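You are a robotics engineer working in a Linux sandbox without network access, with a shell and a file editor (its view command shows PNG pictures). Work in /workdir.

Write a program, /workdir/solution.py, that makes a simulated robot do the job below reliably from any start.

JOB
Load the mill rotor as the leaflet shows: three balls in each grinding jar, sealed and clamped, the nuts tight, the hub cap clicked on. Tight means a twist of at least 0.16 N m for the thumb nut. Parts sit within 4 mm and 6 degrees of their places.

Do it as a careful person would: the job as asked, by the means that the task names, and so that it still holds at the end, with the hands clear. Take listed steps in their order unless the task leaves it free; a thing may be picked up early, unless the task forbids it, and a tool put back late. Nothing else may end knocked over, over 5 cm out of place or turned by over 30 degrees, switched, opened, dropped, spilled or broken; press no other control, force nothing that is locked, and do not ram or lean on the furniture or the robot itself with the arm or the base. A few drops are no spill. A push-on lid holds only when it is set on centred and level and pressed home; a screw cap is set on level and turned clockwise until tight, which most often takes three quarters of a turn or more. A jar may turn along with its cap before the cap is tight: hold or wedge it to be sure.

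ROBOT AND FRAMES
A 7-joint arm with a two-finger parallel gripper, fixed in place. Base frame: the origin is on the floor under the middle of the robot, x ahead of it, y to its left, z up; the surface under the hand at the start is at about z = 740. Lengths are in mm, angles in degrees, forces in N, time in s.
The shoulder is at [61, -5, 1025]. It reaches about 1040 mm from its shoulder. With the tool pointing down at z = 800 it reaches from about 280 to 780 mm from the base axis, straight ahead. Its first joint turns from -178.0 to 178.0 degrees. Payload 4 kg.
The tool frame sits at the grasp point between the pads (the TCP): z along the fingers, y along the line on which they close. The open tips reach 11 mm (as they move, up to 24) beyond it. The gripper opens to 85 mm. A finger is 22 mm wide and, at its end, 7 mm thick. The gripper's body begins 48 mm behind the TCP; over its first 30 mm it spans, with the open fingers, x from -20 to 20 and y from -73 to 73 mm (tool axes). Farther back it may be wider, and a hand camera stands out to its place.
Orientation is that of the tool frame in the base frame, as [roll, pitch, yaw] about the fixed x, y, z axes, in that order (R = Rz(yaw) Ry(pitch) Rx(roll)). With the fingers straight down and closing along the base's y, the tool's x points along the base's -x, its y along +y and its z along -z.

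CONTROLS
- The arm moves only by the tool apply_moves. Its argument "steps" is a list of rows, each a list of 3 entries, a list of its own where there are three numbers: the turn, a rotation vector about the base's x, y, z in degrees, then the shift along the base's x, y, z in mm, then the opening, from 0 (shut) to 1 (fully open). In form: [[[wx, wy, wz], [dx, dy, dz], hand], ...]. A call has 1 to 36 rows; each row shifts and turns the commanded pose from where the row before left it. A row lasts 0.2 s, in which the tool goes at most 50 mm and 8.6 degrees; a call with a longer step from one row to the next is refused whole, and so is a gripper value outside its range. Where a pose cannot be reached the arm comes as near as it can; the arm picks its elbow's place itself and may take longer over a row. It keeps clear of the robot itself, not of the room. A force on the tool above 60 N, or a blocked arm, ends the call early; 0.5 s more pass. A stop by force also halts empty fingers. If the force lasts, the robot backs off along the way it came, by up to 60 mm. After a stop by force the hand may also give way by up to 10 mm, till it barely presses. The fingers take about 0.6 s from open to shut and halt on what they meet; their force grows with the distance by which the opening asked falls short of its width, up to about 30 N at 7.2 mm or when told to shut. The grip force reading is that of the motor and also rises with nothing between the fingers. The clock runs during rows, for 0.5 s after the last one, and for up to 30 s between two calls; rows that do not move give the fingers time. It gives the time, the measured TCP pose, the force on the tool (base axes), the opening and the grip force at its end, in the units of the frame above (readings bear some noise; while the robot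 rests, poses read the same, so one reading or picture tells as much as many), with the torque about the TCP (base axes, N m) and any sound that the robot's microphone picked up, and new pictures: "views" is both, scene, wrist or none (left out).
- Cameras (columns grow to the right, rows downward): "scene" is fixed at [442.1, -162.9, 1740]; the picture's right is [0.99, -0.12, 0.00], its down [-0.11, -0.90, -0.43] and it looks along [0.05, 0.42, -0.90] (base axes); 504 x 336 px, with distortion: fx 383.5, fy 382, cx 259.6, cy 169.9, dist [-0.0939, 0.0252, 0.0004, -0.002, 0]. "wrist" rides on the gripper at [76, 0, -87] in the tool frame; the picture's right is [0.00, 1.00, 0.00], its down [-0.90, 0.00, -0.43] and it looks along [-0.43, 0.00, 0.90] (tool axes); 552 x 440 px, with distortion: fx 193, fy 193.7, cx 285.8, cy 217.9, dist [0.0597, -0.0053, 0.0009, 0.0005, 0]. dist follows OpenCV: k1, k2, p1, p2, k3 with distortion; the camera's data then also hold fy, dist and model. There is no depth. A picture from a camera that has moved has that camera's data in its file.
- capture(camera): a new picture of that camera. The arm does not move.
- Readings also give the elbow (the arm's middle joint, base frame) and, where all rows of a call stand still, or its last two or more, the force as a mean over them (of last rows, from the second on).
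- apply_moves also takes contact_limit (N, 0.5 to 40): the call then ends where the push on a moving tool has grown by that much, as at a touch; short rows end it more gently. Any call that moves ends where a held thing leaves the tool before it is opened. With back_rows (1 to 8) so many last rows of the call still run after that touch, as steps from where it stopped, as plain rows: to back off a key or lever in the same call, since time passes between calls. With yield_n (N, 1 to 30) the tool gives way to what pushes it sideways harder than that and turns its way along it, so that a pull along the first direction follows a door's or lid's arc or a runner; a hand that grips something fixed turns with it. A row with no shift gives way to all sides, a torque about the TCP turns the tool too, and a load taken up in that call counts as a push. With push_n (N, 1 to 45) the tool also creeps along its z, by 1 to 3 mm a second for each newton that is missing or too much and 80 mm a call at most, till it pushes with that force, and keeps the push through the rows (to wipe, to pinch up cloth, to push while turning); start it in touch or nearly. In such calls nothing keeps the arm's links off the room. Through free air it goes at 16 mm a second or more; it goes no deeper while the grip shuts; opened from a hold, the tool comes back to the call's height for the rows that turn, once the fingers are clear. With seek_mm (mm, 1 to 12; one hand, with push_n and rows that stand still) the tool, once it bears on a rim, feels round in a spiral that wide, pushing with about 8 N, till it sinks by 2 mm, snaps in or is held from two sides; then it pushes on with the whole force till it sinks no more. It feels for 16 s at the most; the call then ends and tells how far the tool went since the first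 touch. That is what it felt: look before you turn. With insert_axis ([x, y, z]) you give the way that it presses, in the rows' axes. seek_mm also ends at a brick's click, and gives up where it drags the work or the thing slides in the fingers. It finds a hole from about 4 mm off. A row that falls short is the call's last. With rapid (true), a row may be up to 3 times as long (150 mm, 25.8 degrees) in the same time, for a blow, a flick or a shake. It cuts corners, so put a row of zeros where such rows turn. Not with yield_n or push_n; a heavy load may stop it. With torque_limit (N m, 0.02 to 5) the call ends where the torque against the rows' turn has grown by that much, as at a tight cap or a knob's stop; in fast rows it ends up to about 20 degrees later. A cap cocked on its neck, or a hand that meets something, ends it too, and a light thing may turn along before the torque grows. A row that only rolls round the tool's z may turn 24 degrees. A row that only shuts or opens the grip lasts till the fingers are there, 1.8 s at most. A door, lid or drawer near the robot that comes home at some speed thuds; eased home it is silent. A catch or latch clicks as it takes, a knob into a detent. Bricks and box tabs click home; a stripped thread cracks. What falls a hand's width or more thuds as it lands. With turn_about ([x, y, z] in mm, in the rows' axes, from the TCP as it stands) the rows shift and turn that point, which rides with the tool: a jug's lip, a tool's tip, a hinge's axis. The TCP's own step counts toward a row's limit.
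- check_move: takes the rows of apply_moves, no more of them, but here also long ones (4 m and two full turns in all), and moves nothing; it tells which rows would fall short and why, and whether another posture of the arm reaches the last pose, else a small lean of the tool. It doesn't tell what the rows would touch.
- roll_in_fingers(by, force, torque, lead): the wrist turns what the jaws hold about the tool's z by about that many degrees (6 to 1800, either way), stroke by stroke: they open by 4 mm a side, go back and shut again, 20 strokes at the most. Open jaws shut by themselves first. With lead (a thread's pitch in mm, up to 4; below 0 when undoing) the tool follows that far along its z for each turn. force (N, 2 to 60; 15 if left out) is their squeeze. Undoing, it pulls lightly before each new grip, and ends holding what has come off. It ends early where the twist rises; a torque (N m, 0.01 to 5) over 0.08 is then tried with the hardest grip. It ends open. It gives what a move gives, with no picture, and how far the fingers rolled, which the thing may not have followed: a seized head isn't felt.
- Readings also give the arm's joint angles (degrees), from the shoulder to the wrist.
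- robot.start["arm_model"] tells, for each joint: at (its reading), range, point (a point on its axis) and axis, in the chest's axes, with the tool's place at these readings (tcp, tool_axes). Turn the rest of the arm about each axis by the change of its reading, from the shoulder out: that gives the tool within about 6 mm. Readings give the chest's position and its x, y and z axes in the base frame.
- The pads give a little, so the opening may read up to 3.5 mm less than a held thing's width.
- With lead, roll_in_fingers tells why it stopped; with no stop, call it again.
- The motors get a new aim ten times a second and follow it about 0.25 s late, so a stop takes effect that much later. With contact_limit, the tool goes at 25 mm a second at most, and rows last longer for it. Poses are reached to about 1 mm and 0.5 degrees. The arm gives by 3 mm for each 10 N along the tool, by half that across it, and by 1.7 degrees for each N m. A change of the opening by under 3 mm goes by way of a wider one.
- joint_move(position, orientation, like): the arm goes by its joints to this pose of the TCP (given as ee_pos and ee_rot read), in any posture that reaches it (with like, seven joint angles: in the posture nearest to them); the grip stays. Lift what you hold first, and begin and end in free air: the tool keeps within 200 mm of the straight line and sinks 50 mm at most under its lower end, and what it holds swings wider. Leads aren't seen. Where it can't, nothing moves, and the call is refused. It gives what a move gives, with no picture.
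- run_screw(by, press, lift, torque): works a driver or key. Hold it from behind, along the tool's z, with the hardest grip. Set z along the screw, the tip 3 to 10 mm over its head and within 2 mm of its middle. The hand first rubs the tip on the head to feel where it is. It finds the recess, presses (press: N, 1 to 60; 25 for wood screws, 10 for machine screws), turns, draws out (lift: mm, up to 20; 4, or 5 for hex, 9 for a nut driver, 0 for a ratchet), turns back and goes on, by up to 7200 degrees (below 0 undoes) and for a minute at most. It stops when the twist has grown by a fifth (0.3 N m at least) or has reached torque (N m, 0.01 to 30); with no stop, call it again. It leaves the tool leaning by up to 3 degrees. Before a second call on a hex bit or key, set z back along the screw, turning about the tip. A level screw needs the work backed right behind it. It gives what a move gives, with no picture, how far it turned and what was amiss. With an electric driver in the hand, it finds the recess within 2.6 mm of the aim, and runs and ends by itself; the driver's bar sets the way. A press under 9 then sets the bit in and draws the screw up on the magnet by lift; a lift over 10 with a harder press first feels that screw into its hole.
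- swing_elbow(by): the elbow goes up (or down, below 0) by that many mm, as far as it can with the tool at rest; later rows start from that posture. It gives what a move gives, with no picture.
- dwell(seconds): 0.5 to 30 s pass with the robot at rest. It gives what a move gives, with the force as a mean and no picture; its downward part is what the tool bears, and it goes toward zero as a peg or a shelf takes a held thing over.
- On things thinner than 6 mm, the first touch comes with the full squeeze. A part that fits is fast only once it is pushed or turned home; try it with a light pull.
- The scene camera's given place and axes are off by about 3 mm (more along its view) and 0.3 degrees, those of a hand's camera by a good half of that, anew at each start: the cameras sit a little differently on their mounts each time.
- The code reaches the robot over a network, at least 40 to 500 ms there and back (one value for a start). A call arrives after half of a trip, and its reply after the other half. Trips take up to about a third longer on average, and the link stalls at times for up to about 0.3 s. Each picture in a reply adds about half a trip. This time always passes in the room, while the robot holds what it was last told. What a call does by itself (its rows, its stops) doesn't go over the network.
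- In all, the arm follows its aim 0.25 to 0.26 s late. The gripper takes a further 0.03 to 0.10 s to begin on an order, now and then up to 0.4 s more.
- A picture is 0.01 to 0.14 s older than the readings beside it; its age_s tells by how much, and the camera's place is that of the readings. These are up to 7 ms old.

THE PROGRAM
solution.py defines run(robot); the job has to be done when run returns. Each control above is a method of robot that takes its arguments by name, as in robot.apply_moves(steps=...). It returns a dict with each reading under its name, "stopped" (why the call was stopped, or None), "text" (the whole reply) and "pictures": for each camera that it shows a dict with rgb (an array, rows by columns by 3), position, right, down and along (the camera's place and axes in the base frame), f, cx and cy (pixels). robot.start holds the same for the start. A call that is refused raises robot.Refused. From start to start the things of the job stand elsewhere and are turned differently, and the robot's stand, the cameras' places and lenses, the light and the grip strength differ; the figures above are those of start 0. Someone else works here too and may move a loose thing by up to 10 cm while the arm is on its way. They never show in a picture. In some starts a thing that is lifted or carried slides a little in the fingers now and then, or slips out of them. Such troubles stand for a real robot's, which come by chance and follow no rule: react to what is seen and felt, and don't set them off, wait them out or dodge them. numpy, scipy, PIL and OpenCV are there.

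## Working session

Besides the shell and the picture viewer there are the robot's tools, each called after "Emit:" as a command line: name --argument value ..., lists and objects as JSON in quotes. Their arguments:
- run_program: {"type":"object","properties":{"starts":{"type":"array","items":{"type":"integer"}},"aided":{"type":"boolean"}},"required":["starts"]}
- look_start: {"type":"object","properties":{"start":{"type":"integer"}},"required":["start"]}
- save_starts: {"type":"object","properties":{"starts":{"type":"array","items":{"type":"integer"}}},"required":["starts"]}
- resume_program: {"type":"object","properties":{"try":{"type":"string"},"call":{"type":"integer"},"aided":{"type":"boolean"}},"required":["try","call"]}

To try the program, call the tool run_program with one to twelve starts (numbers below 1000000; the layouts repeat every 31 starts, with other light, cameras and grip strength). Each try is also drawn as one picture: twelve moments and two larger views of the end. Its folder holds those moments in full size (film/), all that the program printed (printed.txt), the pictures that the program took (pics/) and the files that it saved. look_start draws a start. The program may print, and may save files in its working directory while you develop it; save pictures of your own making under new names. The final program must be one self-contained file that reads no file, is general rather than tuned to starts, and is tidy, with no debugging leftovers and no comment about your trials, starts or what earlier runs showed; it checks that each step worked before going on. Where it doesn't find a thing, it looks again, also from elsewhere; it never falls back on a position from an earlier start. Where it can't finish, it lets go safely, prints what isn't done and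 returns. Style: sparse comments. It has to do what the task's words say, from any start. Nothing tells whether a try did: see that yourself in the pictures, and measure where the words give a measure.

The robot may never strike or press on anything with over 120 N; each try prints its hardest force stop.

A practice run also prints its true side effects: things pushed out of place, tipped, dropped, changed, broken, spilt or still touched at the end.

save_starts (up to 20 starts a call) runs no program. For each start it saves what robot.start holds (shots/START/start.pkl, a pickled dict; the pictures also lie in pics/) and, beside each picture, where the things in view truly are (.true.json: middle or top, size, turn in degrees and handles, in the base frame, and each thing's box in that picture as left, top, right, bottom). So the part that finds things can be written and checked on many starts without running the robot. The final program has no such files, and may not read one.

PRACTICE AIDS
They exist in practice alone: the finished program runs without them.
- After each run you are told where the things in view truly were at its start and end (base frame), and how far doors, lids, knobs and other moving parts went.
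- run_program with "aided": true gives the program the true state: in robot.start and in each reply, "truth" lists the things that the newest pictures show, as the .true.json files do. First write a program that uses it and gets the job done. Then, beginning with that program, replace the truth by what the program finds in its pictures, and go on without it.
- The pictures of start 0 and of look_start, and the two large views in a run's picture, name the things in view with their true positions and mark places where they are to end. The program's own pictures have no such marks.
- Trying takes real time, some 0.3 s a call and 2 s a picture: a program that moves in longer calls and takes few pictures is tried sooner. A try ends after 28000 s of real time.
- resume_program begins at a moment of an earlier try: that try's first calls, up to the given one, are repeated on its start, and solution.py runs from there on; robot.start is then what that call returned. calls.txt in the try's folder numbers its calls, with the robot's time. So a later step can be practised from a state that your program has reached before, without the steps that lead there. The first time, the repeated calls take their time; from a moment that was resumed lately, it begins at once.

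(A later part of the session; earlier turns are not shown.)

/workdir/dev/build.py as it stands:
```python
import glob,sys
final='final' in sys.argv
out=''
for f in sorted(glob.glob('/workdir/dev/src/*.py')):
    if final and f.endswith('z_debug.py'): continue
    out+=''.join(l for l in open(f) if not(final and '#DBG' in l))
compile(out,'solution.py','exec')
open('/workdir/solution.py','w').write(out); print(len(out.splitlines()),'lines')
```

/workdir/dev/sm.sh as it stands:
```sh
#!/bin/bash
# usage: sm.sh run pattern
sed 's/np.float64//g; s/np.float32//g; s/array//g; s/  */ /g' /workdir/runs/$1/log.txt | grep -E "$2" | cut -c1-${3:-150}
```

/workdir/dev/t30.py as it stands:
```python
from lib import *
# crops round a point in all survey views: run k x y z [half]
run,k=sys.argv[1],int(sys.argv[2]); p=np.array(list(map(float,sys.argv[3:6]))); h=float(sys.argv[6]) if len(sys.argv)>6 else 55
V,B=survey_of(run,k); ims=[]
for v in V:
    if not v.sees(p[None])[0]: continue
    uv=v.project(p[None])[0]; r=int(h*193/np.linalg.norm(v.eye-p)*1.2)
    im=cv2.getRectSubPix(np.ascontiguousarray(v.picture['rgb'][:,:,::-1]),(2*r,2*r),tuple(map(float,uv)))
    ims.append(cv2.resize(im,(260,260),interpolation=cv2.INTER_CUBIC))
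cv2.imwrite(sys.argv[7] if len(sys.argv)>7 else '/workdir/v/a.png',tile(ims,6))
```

Emit:
run_program --starts '[0,1,2,3,4,5]' --aided true

```text
start 0: the program crashed; ended at 1 s after 1 calls; force stops 0; side effects: none; picture: runs/031_start0/film.png
truly, at the start (base frame, mm): mill rotor middle [604.0, 254.0, 798.0], turned -45.0 degrees; grinding jar middle [502.0, 368.0, 767.0], turned -32.0 degrees; grinding ball middle [462.0, 182.0, 756.0], turned 24.0 degrees; grinding ball middle [627.0, -37.0, 748.0], turned -100.0 degrees; grinding ball middle [396.0, 170.0, 748.0], turned 114.0 degrees; seal ring middle [318.0, 293.0, 758.0], turned 45.0 degrees; grinding jar lid middle [427.0, 421.0, 751.0], turned 151.0 degrees; clamp bar middle [773.0, 158.0, 746.0], turned -42.0 degrees; grinding jar middle [476.0, 488.0, 767.0], turned 153.0 degrees; grinding ball middle [275.0, 240.0, 748.0], turned -86.0 degrees; grinding ball middle [375.0, 124.0, 748.0], turned 78.0 degrees; grinding ball middle [698.0, 74.0, 748.0], turned 172.0 degrees; seal ring middle [376.0, 236.0, 758.0], turned 45.0 degrees; grinding jar lid middle [429.0, 299.0, 751.0], turned -60.0 degrees; clamp bar middle [835.0, 127.0, 746.0], turned -39.0 degrees; hub cap middle [536.0, -2.0, 749.0], turned -54.0 degrees
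truly, at the end (base frame, mm): mill rotor middle [604.0, 254.0, 798.0], turned -45.0 degrees; grinding jar middle [502.0, 368.0, 767.0], turned -32.0 degrees; grinding ball middle [462.0, 182.0, 756.0], turned 24.0 degrees; grinding ball middle [627.0, -37.0, 748.0], turned -100.0 degrees; grinding ball middle [396.0, 170.0, 748.0], turned 114.0 degrees; seal ring middle [318.0, 293.0, 758.0], turned 45.0 degrees; grinding jar lid middle [427.0, 421.0, 751.0], turned 151.0 degrees; clamp bar middle [773.0, 158.0, 746.0], turned -42.0 degrees; grinding jar middle [476.0, 488.0, 767.0], turned 153.0 degrees; grinding ball middle [275.0, 240.0, 748.0], turned -86.0 degrees; grinding ball middle [375.0, 124.0, 748.0], turned 78.0 degrees; grinding ball middle [698.0, 74.0, 748.0], turned 172.0 degrees; seal ring middle [376.0, 236.0, 758.0], turned 45.0 degrees; grinding jar lid middle [429.0, 299.0, 751.0], turned -60.0 degrees; clamp bar middle [835.0, 127.0, 746.0], turned -39.0 degrees; hub cap middle [536.0, -2.0, 749.0], turned -54.0 degrees
Traceback (most recent call last):
  File "solution.py", line 1919, in run
    job.work()
    ~~~~~~~~^^
  File "solution.py", line 1837, in work
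    self.survey()
    ~~~~~~~~~~~^^
  File "solution.py", line 1343, in survey
    centre = self.find_rotor()
  File "solution.py", line 1299, in find_rotor
    self.arm.draw_in()
    ~~~~~~~~~~~~~~~~^^
  File "solution.py", line 1008, in draw_in
    self.follow([self.aim.at_level(high.tcp[2]).within_reach(), high])
    ~~~~~~~~~~~^^^^^^^^^^^^^^^^^^^^^^^^^^^^^^^^^^^^^^^^^^^^^^^^^^^^^^^
  File "solution.py", line 971, in follow
    stopped = self.send(rows or [self.row()], views, **limits)
  File "solution.py", line 953, in send
    log_call(self, len(rows[i:i + 36]), limits)  #DBG
    ~~~~~~~~^^^^^^^^^^^^^^^^^^^^^^^^^^^^^^^^^^^
  File "solution.py", line 1867, in log_call
    print(_N[1], r['time_s'], n, limits or '', arm.tcp, r['ee_rot'], 'F', r['ft_force'], r['ft_torque'], 'g', r['finger_gap'], r['gripper_force'], 'j', [round(a) for a in r['joint angles']], r.get('heard', ''), (r['stopped'] or '')[:90], file=f)
    ~~~~~^^^^^^^^^^^^^^^^^^^^^^^^^^^^^^^^^^^^^^^^^^^^^^^^^^^^^^^^^^^^^^^^^^^^^^^^^^^^^^^^^^^^^^^^^^^^^^^^^^^^^^^^^^^^^^^^^^^^^^^^^^^^^^^^^^^^^^^^^^^^^^^^^^^^^^^^^^^^^^^^^^^^^^^^^^^^^^^^^^^^^^^^^^^^^^^^^^^^^^^^^^^^^^^^^^^^^^^^^^^^^^^^^^^^^^^^^^^^
TypeError: <lambda>() got an unexpected keyword argument 'file'

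start 1: the program crashed; ended at 1 s after 1 calls; force stops 0; side effects: none; picture: runs/031_start1/film.png
truly, at the start (base frame, mm): mill rotor middle [695.0, 294.0, 798.0], turned -43.0 degrees; grinding jar middle [583.0, 480.0, 767.0], turned -45.0 degrees; grinding ball middle [574.0, 105.0, 748.0], turned 163.0 degrees; grinding ball middle [395.0, 251.0, 748.0], turned 132.0 degrees; grinding ball middle [344.0, 292.0, 748.0], turned -14.0 degrees; seal ring middle [377.0, 368.0, 758.0], turned 41.0 degrees; grinding jar lid middle [541.0, 407.0, 751.0], turned 34.0 degrees; clamp bar middle [840.0, 235.0, 746.0], turned -44.0 degrees; grinding jar middle [553.0, 564.0, 767.0], turned 141.0 degrees; grinding ball middle [559.0, 339.0, 748.0], turned -52.0 degrees; grinding ball middle [458.0, 239.0, 748.0], turned -116.0 degrees; grinding ball middle [630.0, 136.0, 748.0], turned 92.0 degrees; seal ring middle [431.0, 306.0, 758.0], turned 41.0 degrees; grinding jar lid middle [445.0, 441.0, 751.0], turned 54.0 degrees; clamp bar middle [879.0, 191.0, 746.0], turned -28.0 degrees; hub cap middle [788.0, 84.0, 749.0], turned -106.0 degrees
truly, at the end (base frame, mm): mill rotor middle [695.0, 294.0, 798.0], turned -43.0 degrees; grinding jar middle [583.0, 480.0, 767.0], turned -45.0 degrees; grinding ball middle [574.0, 105.0, 748.0], turned 163.0 degrees; grinding ball middle [395.0, 251.0, 748.0], turned 132.0 degrees; grinding ball middle [344.0, 292.0, 748.0], turned -14.0 degrees; seal ring middle [377.0, 368.0, 758.0], turned 41.0 degrees; grinding jar lid middle [541.0, 407.0, 751.0], turned 34.0 degrees; clamp bar middle [840.0, 235.0, 746.0], turned -44.0 degrees; grinding jar middle [553.0, 564.0, 767.0], turned 141.0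 degrees; grinding ball middle [559.0, 339.0, 748.0], turned -52.0 degrees; grinding ball middle [458.0, 239.0, 748.0], turned -116.0 degrees; grinding ball middle [630.0, 136.0, 748.0], turned 92.0 degrees; seal ring middle [431.0, 306.0, 758.0], turned 41.0 degrees; grinding jar lid middle [445.0, 441.0, 751.0], turned 54.0 degrees; clamp bar middle [879.0, 191.0, 746.0], turned -28.0 degrees; hub cap middle [788.0, 84.0, 749.0], turned -106.0 degrees
Traceback (most recent call last):
  File "solution.py", line 1919, in run
    job.work()
    ~~~~~~~~^^
  File "solution.py", line 1837, in work
    self.survey()
    ~~~~~~~~~~~^^
  File "solution.py", line 1343, in survey
    centre = self.find_rotor()
  File "solution.py", line 1299, in find_rotor
    self.arm.draw_in()
    ~~~~~~~~~~~~~~~~^^
  File "solution.py", line 1008, in draw_in
    self.follow([self.aim.at_level(high.tcp[2]).within_reach(), high])
    ~~~~~~~~~~~^^^^^^^^^^^^^^^^^^^^^^^^^^^^^^^^^^^^^^^^^^^^^^^^^^^^^^^
  File "solution.py", line 971, in follow
    stopped = self.send(rows or [self.row()], views, **limits)
  File "solution.py", line 953, in send
    log_call(self, len(rows[i:i + 36]), limits)  #DBG
    ~~~~~~~~^^^^^^^^^^^^^^^^^^^^^^^^^^^^^^^^^^^
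  File "solution.py", line 1867, in log_call
    print(_N[1], r['time_s'], n, limits or '', arm.tcp, r['ee_rot'], 'F', r['ft_force'], r['ft_torque'], 'g', r['finger_gap'], r['gripper_force'], 'j', [round(a) for a in r['joint angles']], r.get('heard', ''), (r['stopped'] or '')[:90], file=f)
    ~~~~~^^^^^^^^^^^^^^^^^^^^^^^^^^^^^^^^^^^^^^^^^^^^^^^^^^^^^^^^^^^^^^^^^^^^^^^^^^^^^^^^^^^^^^^^^^^^^^^^^^^^^^^^^^^^^^^^^^^^^^^^^^^^^^^^^^^^^^^^^^^^^^^^^^^^^^^^^^^^^^^^^^^^^^^^^^^^^^^^^^^^^^^^^^^^^^^^^^^^^^^^^^^^^^^^^^^^^^^^^^^^^^^^^^^^^^^^^^^^
TypeError: <lambda>() got an unexpected keyword argument 'file'

start 2: the program crashed; ended at 1 s after 1 calls; force stops 0; side effects: none; picture: runs/031_start2/film.png
truly, at the start (base frame, mm): mill rotor middle [664.0, 195.0, 798.0], turned -42.0 degrees; grinding jar middle [590.0, 332.0, 767.0], turned -134.0 degrees; grinding ball middle [572.0, -6.0, 756.0], turned -111.0 degrees; grinding ball middle [685.0, -62.0, 748.0], turned 16.0 degrees; grinding ball middle [671.0, -115.0, 748.0], turned 17.0 degrees; seal ring middle [364.0, 227.0, 758.0], turned 59.0 degrees; grinding jar lid middle [520.0, 277.0, 751.0], turned -46.0 degrees; clamp bar middle [733.0, 48.0, 746.0], turned -65.0 degrees; grinding jar middle [542.0, 384.0, 767.0], turned -44.0 degrees; grinding ball middle [295.0, 195.0, 748.0], turned 61.0 degrees; grinding ball middle [472.0, 382.0, 748.0], turned -139.0 degrees; grinding ball middle [805.0, 125.0, 748.0], turned 103.0 degrees; seal ring middle [435.0, 185.0, 758.0], turned 59.0 degrees; grinding jar lid middle [441.0, 320.0, 751.0], turned 37.0 degrees; clamp bar middle [839.0, 24.0, 746.0], turned 126.0 degrees; hub cap middle [452.0, 46.0, 749.0], turned -129.0 degrees
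truly, at the end (base frame, mm): mill rotor middle [664.0, 195.0, 798.0], turned -42.0 degrees; grinding jar middle [590.0, 332.0, 767.0], turned -134.0 degrees; grinding ball middle [572.0, -6.0, 756.0], turned -111.0 degrees; grinding ball middle [685.0, -62.0, 748.0], turned 16.0 degrees; grinding ball middle [671.0, -115.0, 748.0], turned 17.0 degrees; seal ring middle [364.0, 227.0, 758.0], turned 59.0 degrees; grinding jar lid middle [520.0, 277.0, 751.0], turned -46.0 degrees; clamp bar middle [733.0, 48.0, 746.0], turned -65.0 degrees; grinding jar middle [542.0, 384.0, 767.0], turned -44.0 degrees; grinding ball middle [295.0, 195.0, 748.0], turned 61.0 degrees; grinding ball middle [472.0, 382.0, 748.0], turned -139.0 degrees; grinding ball middle [805.0, 125.0, 748.0], turned 103.0 degrees; seal ring middle [435.0, 185.0, 758.0], turned 59.0 degrees; grinding jar lid middle [441.0, 320.0, 751.0], turned 37.0 degrees; clamp bar middle [839.0, 24.0, 746.0], turned 126.0 degrees; hub cap middle [452.0, 46.0, 749.0], turned -129.0 degrees
Traceback (most recent call last):
  File "solution.py", line 1919, in run
    job.work()
    ~~~~~~~~^^
  File "solution.py", line 1837, in work
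    self.survey()
    ~~~~~~~~~~~^^
  File "solution.py", line 1343, in survey
    centre = self.find_rotor()
  File "solution.py", line 1299, in find_rotor
    self.arm.draw_in()
    ~~~~~~~~~~~~~~~~^^
  File "solution.py", line 1008, in draw_in
    self.follow([self.aim.at_level(high.tcp[2]).within_reach(), high])
    ~~~~~~~~~~~^^^^^^^^^^^^^^^^^^^^^^^^^^^^^^^^^^^^^^^^^^^^^^^^^^^^^^^
  File "solution.py", line 971, in follow
    stopped = self.send(rows or [self.row()], views, **limits)
  File "solution.py", line 953, in send
    log_call(self, len(rows[i:i + 36]), limits)  #DBG
    ~~~~~~~~^^^^^^^^^^^^^^^^^^^^^^^^^^^^^^^^^^^
  File "solution.py", line 1867, in log_call
    print(_N[1], r['time_s'], n, limits or '', arm.tcp, r['ee_rot'], 'F', r['ft_force'], r['ft_torque'], 'g', r['finger_gap'], r['gripper_force'], 'j', [round(a) for a in r['joint angles']], r.get('heard', ''), (r['stopped'] or '')[:90], file=f)
    ~~~~~^^^^^^^^^^^^^^^^^^^^^^^^^^^^^^^^^^^^^^^^^^^^^^^^^^^^^^^^^^^^^^^^^^^^^^^^^^^^^^^^^^^^^^^^^^^^^^^^^^^^^^^^^^^^^^^^^^^^^^^^^^^^^^^^^^^^^^^^^^^^^^^^^^^^^^^^^^^^^^^^^^^^^^^^^^^^^^^^^^^^^^^^^^^^^^^^^^^^^^^^^^^^^^^^^^^^^^^^^^^^^^^^^^^^^^^^^^^^
TypeError: <lambda>() got an unexpected keyword argument 'file'

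start 3: the program crashed; ended at 1 s after 1 calls; force stops 0; side effects: none; picture: runs/031_start3/film.png
truly, at the start (base frame, mm): mill rotor middle [522.0, 312.0, 798.0], turned -45.0 degrees; grinding jar middle [475.0, 498.0, 767.0], turned -65.0 degrees; grinding ball middle [562.0, 146.0, 748.0], turned -160.0 degrees; grinding ball middle [528.0, -48.0, 748.0], turned -143.0 degrees; grinding ball middle [501.0, 153.0, 748.0], turned 49.0 degrees; seal ring middle [249.0, 361.0, 758.0], turned 43.0 degrees; grinding jar lid middle [390.0, 416.0, 751.0], turned 65.0 degrees; clamp bar middle [675.0, 227.0, 746.0], turned -14.0 degrees; grinding jar middle [423.0, 587.0, 767.0], turned 51.0 degrees; grinding ball middle [256.0, 260.0, 748.0], turned 96.0 degrees; grinding ball middle [184.0, 333.0, 748.0], turned 1.0 degrees; grinding ball middle [212.0, 300.0, 748.0], turned 15.0 degrees; seal ring middle [305.0, 301.0, 758.0], turned 43.0 degrees; grinding jar lid middle [319.0, 461.0, 751.0], turned -121.0 degrees; clamp bar middle [722.0, 156.0, 746.0], turned -46.0 degrees; hub cap middle [602.0, 111.0, 749.0], turned 6.0 degrees
truly, at the end (base frame, mm): mill rotor middle [522.0, 312.0, 798.0], turned -45.0 degrees; grinding jar middle [475.0, 498.0, 767.0], turned -65.0 degrees; grinding ball middle [562.0, 146.0, 748.0], turned -160.0 degrees; grinding ball middle [528.0, -48.0, 748.0], turned -143.0 degrees; grinding ball middle [501.0, 153.0, 748.0], turned 49.0 degrees; seal ring middle [249.0, 361.0, 758.0], turned 43.0 degrees; grinding jar lid middle [390.0, 416.0, 751.0], turned 65.0 degrees; clamp bar middle [675.0, 227.0, 746.0], turned -14.0 degrees; grinding jar middle [423.0, 587.0, 767.0], turned 51.0 degrees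; grinding ball middle [256.0, 260.0, 748.0], turned 96.0 degrees; grinding ball middle [184.0, 333.0, 748.0], turned 1.0 degrees; grinding ball middle [212.0, 300.0, 748.0], turned 15.0 degrees; seal ring middle [305.0, 301.0, 758.0], turned 43.0 degrees; grinding jar lid middle [319.0, 461.0, 751.0], turned -121.0 degrees; clamp bar middle [722.0, 156.0, 746.0], turned -46.0 degrees; hub cap middle [602.0, 111.0, 749.0], turned 6.0 degrees
Traceback (most recent call last):
  File "solution.py", line 1919, in run
    job.work()
    ~~~~~~~~^^
  File "solution.py", line 1837, in work
    self.survey()
    ~~~~~~~~~~~^^
  File "solution.py", line 1343, in survey
    centre = self.find_rotor()
  File "solution.py", line 1299, in find_rotor
    self.arm.draw_in()
    ~~~~~~~~~~~~~~~~^^
  File "solution.py", line 1008, in draw_in
    self.follow([self.aim.at_level(high.tcp[2]).within_reach(), high])
    ~~~~~~~~~~~^^^^^^^^^^^^^^^^^^^^^^^^^^^^^^^^^^^^^^^^^^^^^^^^^^^^^^^
  File "solution.py", line 971, in follow
    stopped = self.send(rows or [self.row()], views, **limits)
  File "solution.py", line 953, in send
    log_call(self, len(rows[i:i + 36]), limits)  #DBG
    ~~~~~~~~^^^^^^^^^^^^^^^^^^^^^^^^^^^^^^^^^^^
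  File "solution.py", line 1867, in log_call
    print(_N[1], r['time_s'], n, limits or '', arm.tcp, r['ee_rot'], 'F', r['ft_force'], r['ft_torque'], 'g', r['finger_gap'], r['gripper_force'], 'j', [round(a) for a in r['joint angles']], r.get('heard', ''), (r['stopped'] or '')[:90], file=f)
    ~~~~~^^^^^^^^^^^^^^^^^^^^^^^^^^^^^^^^^^^^^^^^^^^^^^^^^^^^^^^^^^^^^^^^^^^^^^^^^^^^^^^^^^^^^^^^^^^^^^^^^^^^^^^^^^^^^^^^^^^^^^^^^^^^^^^^^^^^^^^^^^^^^^^^^^^^^^^^^^^^^^^^^^^^^^^^^^^^^^^^^^^^^^^^^^^^^^^^^^^^^^^^^^^^^^^^^^^^^^^^^^^^^^^^^^^^^^^^^^^^
TypeError: <lambda>() got an unexpected keyword argument 'file'

start 4: the program crashed; ended at 2 s after 1 calls; force stops 0; side effects: none; picture: runs/031_start4/film.png
truly, at the start (base frame, mm): mill rotor middle [627.0, 349.0, 798.0], turned -47.0 degrees; grinding jar middle [527.0, 520.0, 767.0], turned 34.0 degrees; grinding ball middle [304.0, 328.0, 748.0], turned 138.0 degrees; grinding ball middle [561.0, 193.0, 756.0], turned -21.0 degrees; grinding ball middle [539.0, 105.0, 748.0], turned -128.0 degrees; seal ring middle [336.0, 421.0, 758.0], turned 37.0 degrees; grinding jar lid middle [468.0, 413.0, 751.0], turned 42.0 degrees; clamp bar middle [786.0, 237.0, 746.0], turned -46.0 degrees; grinding jar middle [414.0, 482.0, 767.0], turned -145.0 degrees; grinding ball middle [697.0, 213.0, 748.0], turned -116.0 degrees; grinding ball middle [429.0, 293.0, 748.0], turned 164.0 degrees; grinding ball middle [507.0, 122.0, 748.0], turned 24.0 degrees; seal ring middle [385.0, 356.0, 758.0], turned 37.0 degrees; grinding jar lid middle [455.0, 604.0, 751.0], turned 109.0 degrees; clamp bar middle [863.0, 216.0, 746.0], turned -45.0 degrees; hub cap middle [665.0, 173.0, 749.0], turned 146.0 degrees
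truly, at the end (base frame, mm): mill rotor middle [627.0, 349.0, 798.0], turned -47.0 degrees; grinding jar middle [527.0, 520.0, 767.0], turned 34.0 degrees; grinding ball middle [304.0, 328.0, 748.0], turned 138.0 degrees; grinding ball middle [561.0, 193.0, 756.0], turned -21.0 degrees; grinding ball middle [539.0, 105.0, 748.0], turned -128.0 degrees; seal ring middle [336.0, 421.0, 758.0], turned 37.0 degrees; grinding jar lid middle [468.0, 413.0, 751.0], turned 42.0 degrees; clamp bar middle [786.0, 237.0, 746.0], turned -46.0 degrees; grinding jar middle [414.0, 482.0, 767.0], turned -145.0 degrees; grinding ball middle [697.0, 213.0, 748.0], turned -116.0 degrees; grinding ball middle [429.0, 293.0, 748.0], turned 164.0 degrees; grinding ball middle [507.0, 122.0, 748.0], turned 24.0 degrees; seal ring middle [385.0, 356.0, 758.0], turned 37.0 degrees; grinding jar lid middle [455.0, 604.0, 751.0], turned 109.0 degrees; clamp bar middle [863.0, 216.0, 746.0], turned -45.0 degrees; hub cap middle [665.0, 173.0, 749.0], turned 146.0 degrees
Traceback (most recent call last):
  File "solution.py", line 1919, in run
    job.work()
    ~~~~~~~~^^
  File "solution.py", line 1837, in work
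    self.survey()
    ~~~~~~~~~~~^^
  File "solution.py", line 1343, in survey
    centre = self.find_rotor()
  File "solution.py", line 1299, in find_rotor
    self.arm.draw_in()
    ~~~~~~~~~~~~~~~~^^
  File "solution.py", line 1008, in draw_in
    self.follow([self.aim.at_level(high.tcp[2]).within_reach(), high])
    ~~~~~~~~~~~^^^^^^^^^^^^^^^^^^^^^^^^^^^^^^^^^^^^^^^^^^^^^^^^^^^^^^^
  File "solution.py", line 971, in follow
    stopped = self.send(rows or [self.row()], views, **limits)
  File "solution.py", line 953, in send
    log_call(self, len(rows[i:i + 36]), limits)  #DBG
    ~~~~~~~~^^^^^^^^^^^^^^^^^^^^^^^^^^^^^^^^^^^
  File "solution.py", line 1867, in log_call
    print(_N[1], r['time_s'], n, limits or '', arm.tcp, r['ee_rot'], 'F', r['ft_force'], r['ft_torque'], 'g', r['finger_gap'], r['gripper_force'], 'j', [round(a) for a in r['joint angles']], r.get('heard', ''), (r['stopped'] or '')[:90], file=f)
    ~~~~~^^^^^^^^^^^^^^^^^^^^^^^^^^^^^^^^^^^^^^^^^^^^^^^^^^^^^^^^^^^^^^^^^^^^^^^^^^^^^^^^^^^^^^^^^^^^^^^^^^^^^^^^^^^^^^^^^^^^^^^^^^^^^^^^^^^^^^^^^^^^^^^^^^^^^^^^^^^^^^^^^^^^^^^^^^^^^^^^^^^^^^^^^^^^^^^^^^^^^^^^^^^^^^^^^^^^^^^^^^^^^^^^^^^^^^^^^^^^
TypeError: <lambda>() got an unexpected keyword argument 'file'

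start 5: the program crashed; ended at 2 s after 1 calls; force stops 0; side effects: none; picture: runs/031_start5/film.png
truly, at the start (base frame, mm): mill rotor middle [592.0, -178.0, 798.0], turned -134.0 degrees; grinding jar middle [559.0, 123.0, 767.0], turned 41.0 degrees; grinding ball middle [381.0, -203.0, 748.0], turned -125.0 degrees; grinding ball middle [432.0, -222.0, 748.0], turned 15.0 degrees; grinding ball middle [516.0, 58.0, 748.0], turned 168.0 degrees; seal ring middle [660.0, 116.0, 758.0], turned -45.0 degrees; grinding jar lid middle [689.0, -30.0, 751.0], turned -39.0 degrees; clamp bar middle [498.0, -277.0, 746.0], turned -143.0 degrees; grinding jar middle [728.0, 39.0, 767.0], turned -48.0 degrees; grinding ball middle [641.0, 12.0, 748.0], turned 46.0 degrees; grinding ball middle [546.0, -21.0, 748.0], turned -86.0 degrees; grinding ball middle [496.0, -92.0, 756.0], turned -72.0 degrees; seal ring middle [602.0, 58.0, 758.0], turned -45.0 degrees; grinding jar lid middle [775.0, -63.0, 751.0], turned -14.0 degrees; clamp bar middle [434.0, -329.0, 746.0], turned -139.0 degrees; hub cap middle [356.0, -175.0, 749.0], turned -134.0 degrees
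truly, at the end (base frame, mm): mill rotor middle [592.0, -178.0, 798.0], turned -134.0 degrees; grinding jar middle [559.0, 123.0, 767.0], turned 41.0 degrees; grinding ball middle [381.0, -203.0, 748.0], turned -125.0 degrees; grinding ball middle [432.0, -222.0, 748.0], turned 15.0 degrees; grinding ball middle [516.0, 58.0, 748.0], turned 168.0 degrees; seal ring middle [660.0, 116.0, 758.0], turned -45.0 degrees; grinding jar lid middle [689.0, -30.0, 751.0], turned -39.0 degrees; clamp bar middle [498.0, -277.0, 746.0], turned -143.0 degrees; grinding jar middle [728.0, 39.0, 767.0], turned -48.0 degrees; grinding ball middle [546.0, -21.0, 748.0], turned -86.0 degrees; grinding ball middle [496.0, -92.0, 756.0], turned -72.0 degrees; seal ring middle [602.0, 58.0, 758.0], turned -45.0 degrees; grinding jar lid middle [775.0, -63.0, 751.0], turned -14.0 degrees; clamp bar middle [434.0, -329.0, 746.0], turned -139.0 degrees; hub cap middle [356.0, -175.0, 749.0], turned -134.0 degrees; thumb nut middle [464.0, -456.0, 748.0], turned 72.0 degrees
Traceback (most recent call last):
  File "solution.py", line 1919, in run
    job.work()
    ~~~~~~~~^^
  File "solution.py", line 1837, in work
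    self.survey()
    ~~~~~~~~~~~^^
  File "solution.py", line 1343, in survey
    centre = self.find_rotor()
  File "solution.py", line 1299, in find_rotor
    self.arm.draw_in()
    ~~~~~~~~~~~~~~~~^^
  File "solution.py", line 1008, in draw_in
    self.follow([self.aim.at_level(high.tcp[2]).within_reach(), high])
    ~~~~~~~~~~~^^^^^^^^^^^^^^^^^^^^^^^^^^^^^^^^^^^^^^^^^^^^^^^^^^^^^^^
  File "solution.py", line 971, in follow
    stopped = self.send(rows or [self.row()], views, **limits)
  File "solution.py", line 953, in send
    log_call(self, len(rows[i:i + 36]), limits)  #DBG
    ~~~~~~~~^^^^^^^^^^^^^^^^^^^^^^^^^^^^^^^^^^^
  File "solution.py", line 1867, in log_call
    print(_N[1], r['time_s'], n, limits or '', arm.tcp, r['ee_rot'], 'F', r['ft_force'], r['ft_torque'], 'g', r['finger_gap'], r['gripper_force'], 'j', [round(a) for a in r['joint angles']], r.get('heard', ''), (r['stopped'] or '')[:90], file=f)
    ~~~~~^^^^^^^^^^^^^^^^^^^^^^^^^^^^^^^^^^^^^^^^^^^^^^^^^^^^^^^^^^^^^^^^^^^^^^^^^^^^^^^^^^^^^^^^^^^^^^^^^^^^^^^^^^^^^^^^^^^^^^^^^^^^^^^^^^^^^^^^^^^^^^^^^^^^^^^^^^^^^^^^^^^^^^^^^^^^^^^^^^^^^^^^^^^^^^^^^^^^^^^^^^^^^^^^^^^^^^^^^^^^^^^^^^^^^^^^^^^^
TypeError: <lambda>() got an unexpected keyword argument 'file'
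```

```bash
cd /workdir/dev; cat > inj.sh <<'E'
#!/bin/bash
# usage: inj.sh "settings"
cd /workdir/dev; python3 build.py; cat inject.py >> ../solution.py; echo "$1" >> ../solution.py
cat >> ../solution.py <<'P'
import builtins
def print(*a, **k):
    if k: builtins.print(*a, **k)
    elif not str(a[0]).startswith('Trying'): builtins.print(*a)
P
E
chmod +x inj.sh; ./inj.sh "DROPS={'clamp bar':6}; CHANCE=.9; SEED=0; SKIP=('ball','seal ring','thumb nut'); MOST_SETBACKS=5"
```

```text
1884 lines
```

Emit:
run_program --starts '[0,5]' --aided true

```text
start 0: the program ran to its end; ended at 828 s after 272 calls; force stops 0; side effects: none; picture: runs/032_start0/film.png
truly, at the start (base frame, mm): mill rotor middle [604.0, 254.0, 798.0], turned -45.0 degrees; grinding jar middle [502.0, 368.0, 767.0], turned -32.0 degrees; grinding ball middle [462.0, 182.0, 756.0], turned 24.0 degrees; grinding ball middle [627.0, -37.0, 748.0], turned -100.0 degrees; grinding ball middle [396.0, 170.0, 748.0], turned 114.0 degrees; seal ring middle [318.0, 293.0, 758.0], turned 45.0 degrees; grinding jar lid middle [427.0, 421.0, 751.0], turned 151.0 degrees; clamp bar middle [773.0, 158.0, 746.0], turned -42.0 degrees; grinding jar middle [476.0, 488.0, 767.0], turned 153.0 degrees; grinding ball middle [275.0, 240.0, 748.0], turned -86.0 degrees; grinding ball middle [375.0, 124.0, 748.0], turned 78.0 degrees; grinding ball middle [698.0, 74.0, 748.0], turned 172.0 degrees; seal ring middle [376.0, 236.0, 758.0], turned 45.0 degrees; grinding jar lid middle [429.0, 299.0, 751.0], turned -60.0 degrees; clamp bar middle [835.0, 127.0, 746.0], turned -39.0 degrees; hub cap middle [536.0, -2.0, 749.0], turned -54.0 degrees
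truly, at the end (base frame, mm): mill rotor middle [604.0, 254.0, 798.0], turned -45.0 degrees; grinding jar middle [645.0, 214.0, 791.0], turned -16.0 degrees; grinding ball middle [462.0, 182.0, 756.0], turned 24.0 degrees; grinding ball middle [627.0, -37.0, 748.0], turned -100.0 degrees; grinding ball middle [396.0, 170.0, 748.0], turned 114.0 degrees; seal ring middle [318.0, 293.0, 758.0], turned 45.0 degrees; grinding jar lid middle [562.0, 297.0, 823.0], turned 154.0 degrees; clamp bar middle [601.0, 278.0, 784.0], turned -31.0 degrees; grinding jar middle [563.0, 295.0, 791.0], turned -178.0 degrees; grinding ball middle [275.0, 240.0, 748.0], turned -86.0 degrees; grinding ball middle [375.0, 124.0, 748.0], turned 78.0 degrees; grinding ball middle [698.0, 74.0, 748.0], turned 172.0 degrees; seal ring middle [376.0, 236.0, 758.0], turned 45.0 degrees; grinding jar lid middle [645.0, 214.0, 823.0], turned -58.0 degrees; clamp bar middle [648.0, 210.0, 857.0], turned -46.0 degrees; hub cap middle [604.0, 254.0, 789.0], turned -56.0 degrees
left ['clamp bar', 'clamp bar'] {'clamp bar': 3}

start 5: the program ran to its end; ended at 1101 s after 382 calls; force stops 0; side effects: none; picture: runs/032_start5/film.png
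truly, at the start (base frame, mm): mill rotor middle [592.0, -178.0, 798.0], turned -134.0 degrees; grinding jar middle [559.0, 123.0, 767.0], turned 41.0 degrees; grinding ball middle [381.0, -203.0, 748.0], turned -125.0 degrees; grinding ball middle [432.0, -222.0, 748.0], turned 15.0 degrees; grinding ball middle [516.0, 58.0, 748.0], turned 168.0 degrees; seal ring middle [660.0, 116.0, 758.0], turned -45.0 degrees; grinding jar lid middle [689.0, -30.0, 751.0], turned -39.0 degrees; clamp bar middle [498.0, -277.0, 746.0], turned -143.0 degrees; grinding jar middle [728.0, 39.0, 767.0], turned -48.0 degrees; grinding ball middle [641.0, 12.0, 748.0], turned 46.0 degrees; grinding ball middle [546.0, -21.0, 748.0], turned -86.0 degrees; grinding ball middle [496.0, -92.0, 756.0], turned -72.0 degrees; seal ring middle [602.0, 58.0, 758.0], turned -45.0 degrees; grinding jar lid middle [775.0, -63.0, 751.0], turned -14.0 degrees; clamp bar middle [434.0, -329.0, 746.0], turned -139.0 degrees; hub cap middle [356.0, -175.0, 749.0], turned -134.0 degrees
truly, at the end (base frame, mm): mill rotor middle [592.0, -178.0, 798.0], turned -134.0 degrees; grinding jar middle [632.0, -136.0, 791.0], turned 43.0 degrees; grinding ball middle [381.0, -203.0, 748.0], turned -125.0 degrees; grinding ball middle [432.0, -222.0, 748.0], turned 15.0 degrees; grinding ball middle [516.0, 58.0, 748.0], turned 168.0 degrees; seal ring middle [660.0, 116.0, 758.0], turned -45.0 degrees; grinding jar lid middle [552.0, -221.0, 823.0], turned -39.0 degrees; clamp bar middle [553.0, -220.0, 841.0], turned -134.0 degrees; grinding jar middle [553.0, -220.0, 791.0], turned -89.0 degrees; grinding ball middle [546.0, -21.0, 748.0], turned -86.0 degrees; grinding ball middle [496.0, -92.0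, 756.0], turned -72.0 degrees; seal ring middle [602.0, 58.0, 758.0], turned -45.0 degrees; grinding jar lid middle [634.0, -137.0, 823.0], turned -12.0 degrees; clamp bar middle [636.0, -202.0, 791.0], turned 24.0 degrees; hub cap middle [592.0, -178.0, 789.0], turned -142.0 degrees; thumb nut middle [464.0, -456.0, 748.0], turned 72.0 degrees
left ['clamp bar'] {'clamp bar': 0}
```

```bash
cd /workdir/dev; for s in 0 5; do echo == $s; ./sm.sh 032_start$s "^ clamp|TROUBLE|DROP|RIGHT|PLAN clamp" 200; done
```

```text
== 0
 clamp bar 0.81[835. 127. 740.] 0.80[773. 158. 740.] 0.22[246. 207. 740.] 
TROUBLE stopped in row 7: the held thing left the tool; the commanded pose is now the measured one 
 clamp bar 0.80[773. 158. 740.] 0.78[835. 127. 740.] 0.20[487. 364. 790.]75 
PLAN clamp bar (-58.0, 0.0) 2.8 False (22, 2, 14, 16, 0, 0) 51 45
DROP clamp bar h 173 from rotor 189 call 111
TROUBLE dropped 
 clamp bar 0.81[818. 121. 740.] 0.80[773. 158. 740.]
PLAN clamp bar (-58.0, 0.0) 5.5 False (22, 2, 14, 8, 15, 0) 48 45
DROP clamp bar h 174 from rotor 59 call 135
TROUBLE dropped 
 clamp bar 0.81[818. 120. 740.] 0.59[606. 271. 781.]88 0.23[245. 208. 740.]
PLAN clamp bar (-58.0, 0.0) 6.0 False (22, 2, 14, 16, 15, 0) 45 45
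DROP clamp bar h 174 from rotor 59 call 161
TROUBLE dropped 
 clamp bar 0.60[604. 273. 782.]75 0.55[645. 213. 852.]-35 0.26[924. -92. 740.]
TROUBLE there is no way to take the clamp bar 
 clamp bar 0.69[984. 37. 792.]43 0.55[650. 209. 849.]15 0.53[606. 272. 781.]87
TROUBLE the fallen clamp bar is not where it was seen 
 clamp bar 0.59[646. 213. 850.]-34 0.55[993. 37. 799.]81 0.52[605. 272. 782.]87
RIGHT clamp bar [648.46 209.74 855.43] -36 133 2.9 [22. 2. 14. 0. 0. 0.] 43 -> [427.34 368.05 767.08] -15 0.0 0
TROUBLE the fingers did not close on the clamp bar 
 clamp bar 0.77[948. -57. 794.]85 0.34[646. 212. 851.]-34 0.12[997. 38. 787.]59
TROUBLE the fallen clamp bar is not where it was seen 
== 5
 clamp bar 0.86[ 498. -277. 740.] 0.78[ 434. -329. 740.] 0.27[ 272. -553. 740.] 
TROUBLE the hub cap is not where it was seen 
 clamp bar 0.84[ 435. -329. 740.] 0.83[ 498. -277. 740.] 0.00[716. 48. 790.]-69 
PLAN clamp bar (-58.0, 0.0) 0.7 False (22, 2, 14, 0, 0, 0) -49 -44
DROP clamp bar h 172 from rotor 179 call 100
TROUBLE dropped 
 clamp bar 0.80[ 434. -330. 740.] 0.79[ 498. -277. 740.]
PLAN clamp bar (-58.0, 0.0) 0.8 False (22, 2, 14, 0, 0, 0) -46 -44
DROP clamp bar h 170 from rotor 59 call 123
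TROUBLE dropped 
 clamp bar 0.79[ 498. -277. 740.] 0.72[ 447. -313. 751.]-86
PLAN clamp bar (-58.0, 0.0) 15.6 False (22, 2, 14, 24, -45, 0) -53 -44
DROP clamp bar h 173 from rotor 107 call 146
TROUBLE dropped 
 clamp bar 0.69[ 447. -314. 751.]-87 0.66[ 496. -261. 740.]
RIGHT clamp bar [ 446.51 -319.02 751.12] -89 85 4.7 [12. 12. 7. 0. 0. 0.] -5 -> [667.89 -5.86 770.33] 28 0.0 0
PLAN clamp bar (-58.0, 0.0) 2.2 False (22, 2, 14, 0, 0, 0) -151 -44
DROP clamp bar h 171 from rotor 87 call 186
TROUBLE dropped 
 clamp bar 0.70[ 688. -113. 740.] 0.64[ 497. -260. 740.]
PLAN clamp bar (-58.0, 0.0) 17.9 False (22, 2, 8, 8, -45, 0) -66 -44
DROP clamp bar h 172 from rotor 64 call 212
TROUBLE dropped 
 clamp bar 0.81[ 699. -101. 740.] 0.65[ 497. -260. 740.]
PLAN clamp bar (-58.0, 0.0) 6.7 False (22, 2, 14, 8, -15, 0) -83 -44
DROP clamp bar h 172 from rotor 60 call 238
TROUBLE dropped 
 clamp bar 0.69[ 497. -260. 740.] 0.58[ 638. -198. 787.]-41 0.30[ 508. -217. 786.]
PLAN clamp bar (-58.0, 0.0) 7.0 False (22, 2, 14, 0, 30, 0) -72 -44
TROUBLE the fallen clamp bar is not where it was seen 
 clamp bar 0.34[ 638. -198. 787.]-42 0.23[ 220. -163. 740.]
TROUBLE there is no way to take the clamp bar 
 clamp bar 0.49[ 195. -488. 773.]68 0.33[ 638. -198. 787.]-41
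TROUBLE the fallen clamp bar is not where it was seen 
 clamp bar 0.54[ 252. -440. 784.]78 0.35[ 638. -198. 787.]-41
TROUBLE the fallen clamp bar is not where it was seen 
 clamp bar 0.44[ 376. -578. 810.]-70 0.35[ 638. -198. 787.]-41
TROUBLE the fallen clamp bar is not where it was seen 
```

```bash
cd /workdir/dev; python3 t30.py 032_start0 4 620 250 810 95 /workdir/v/1.png; python3 t30.py 032_start5 7 630 -195 790 85 /workdir/v/2.png; python3 -c "
import cv2,numpy as np
a=[cv2.imread(f'/workdir/v/{i}.png') for i in (1,2)]
cv2.imwrite('/workdir/v/a.png',np.vstack([x[:260,:1560] for x in a]))"; ./sm.sh 032_start0 "^bar|grip|close" 200 | tail -32 | head -24; ./sm.sh 032_start5 "^bar|grip|close" 200 | tail -32 | head -12
```

```text
bar [699.4 245.75 820. ] 108 56 0.58 0.17/-17/54/773 0.18/46/60/770 0.16/92/56/776 0.23/126/53/776
bar [671.4 205.75 776. ] 132 -32 0.57 0.20/-7/-29/753 0.19/27/-28/729 0.20/95/-42/731 0.24/144/-37/741
[76 close t=524 call 179]
[77 close t=528 call 180]
[78 close t=533 call 181]
bar [601.14 273.89 792. ] 126 8 0.89 0.42/-1/8/772 0.41/37/9/762 0.50/89/9/763 0.35/138/8/776
bar [979.44 309.96 776. ] 102 40 0.87 0.41/-5/43/722 0.35/45/35/736 0.38/74/43/722 0.33/135/42/737
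bar [647.44 205.96 852. ] 132 0 0.86 0.55/15/-1/846 0.51/15/-1/846 0.46/105/-2/836 0.55/146/-1/844
bar [603.44 277.96 792. ] 126 8 0.84 0.40/-8/8/773 0.47/36/8/763 0.53/87/8/764 0.41/131/7/778
bar [1003.44 37.96 796. ] 78 56 0.82 0.44/-1/55/755 0.71/43/62/737 0.47/79/61/750 0.40/144/58/751
[94 close t=620 call 203]
[95 close t=624 call 204]
[96 close t=629 call 205]
bar [1000.43 40.6 780. ] 66 32 0.83 0.43/-1/34/728 0.26/51/35/728 0.31/92/32/746 0.41/134/32/740
bar [919.34 -65.95 748. ] 132 0 0.85 0.35/-8/0/746 0.36/35/1/735 0.47/96/0/738 0.67/134/1/725
bar [999.34 42.05 792. ] 66 40 0.85 0.39/-13/41/760 0.49/34/44/733 0.55/81/41/757 0.40/122/34/770
bar [603.34 278.05 788. ] 126 8 0.84 0.41/-8/8/773 0.46/36/8/763 0.52/87/8/764 0.41/131/7/777
bar [651.34 214.05 856. ] 132 0 0.83 0.49/15/-1/846 0.49/17/-1/846 0.28/82/-0/847 0.59/146/-1/844
[113 close t=711 call 228]
[114 close t=715 call 229]
[115 close t=719 call 230]
bar [648.28 210.35 844. ] 132 8 0.87 0.40/7/-1/846 0.44/28/-1/845 0.44/85/-1/833 0.55/144/-2/844
grip 24.9 22
TROUBLE the fingers did not close on the clamp bar 
bar [ 631.69 -201.25 776. ] 42 32 0.95 0.30/-16/27/756 0.24/26/21/749 0.31/73/29/737 0.29/140/25/751
bar [ 640.44 -201.88 788. ] 36 8 0.89 0.45/1/11/769 0.49/6/15/769 0.40/66/17/754 0.57/138/17/765
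bar [ 556.44 -221.88 836. ] 48 0 0.83 0.65/-1/-0/835 0.42/44/-0/830 0.43/61/0/828 0.44/142/0/838
bar [ 544.44 -233.88 784. ] 6 48 0.47 0.24/4/46/735 0.13/40/44/732 0.20/92/44/742 0.22/145/47/744
bar [ 564.44 -253.88 780. ] 6 40 0.45 0.20/-14/37/735 0.21/48/41/750 0.24/104/45/738 0.19/129/35/743
[134 close t=809 call 289]
[135 close t=813 call 290]
[136 close t=817 call 291]
bar [ 631.78 -201.36 776. ] 42 32 0.95 0.32/-16/28/756 0.23/31/29/746 0.33/73/31/738 0.30/140/26/751
bar [ 640.35 -201.85 788. ] 36 8 0.89 0.46/2/11/769 0.45/7/15/768 0.39/65/17/754 0.55/139/17/765
bar [ 556.35 -221.85 836. ] 48 0 0.84 0.63/-0/-0/835 0.39/43/0/830 0.42/63/0/828 0.43/142/-0/838
bar [ 204.35 -493.85 776. ] 120 -48 0.73 0.23/-8/-50/716 0.16/46/-56/729 0.49/68/-28/737 0.35/134/-49/721
```

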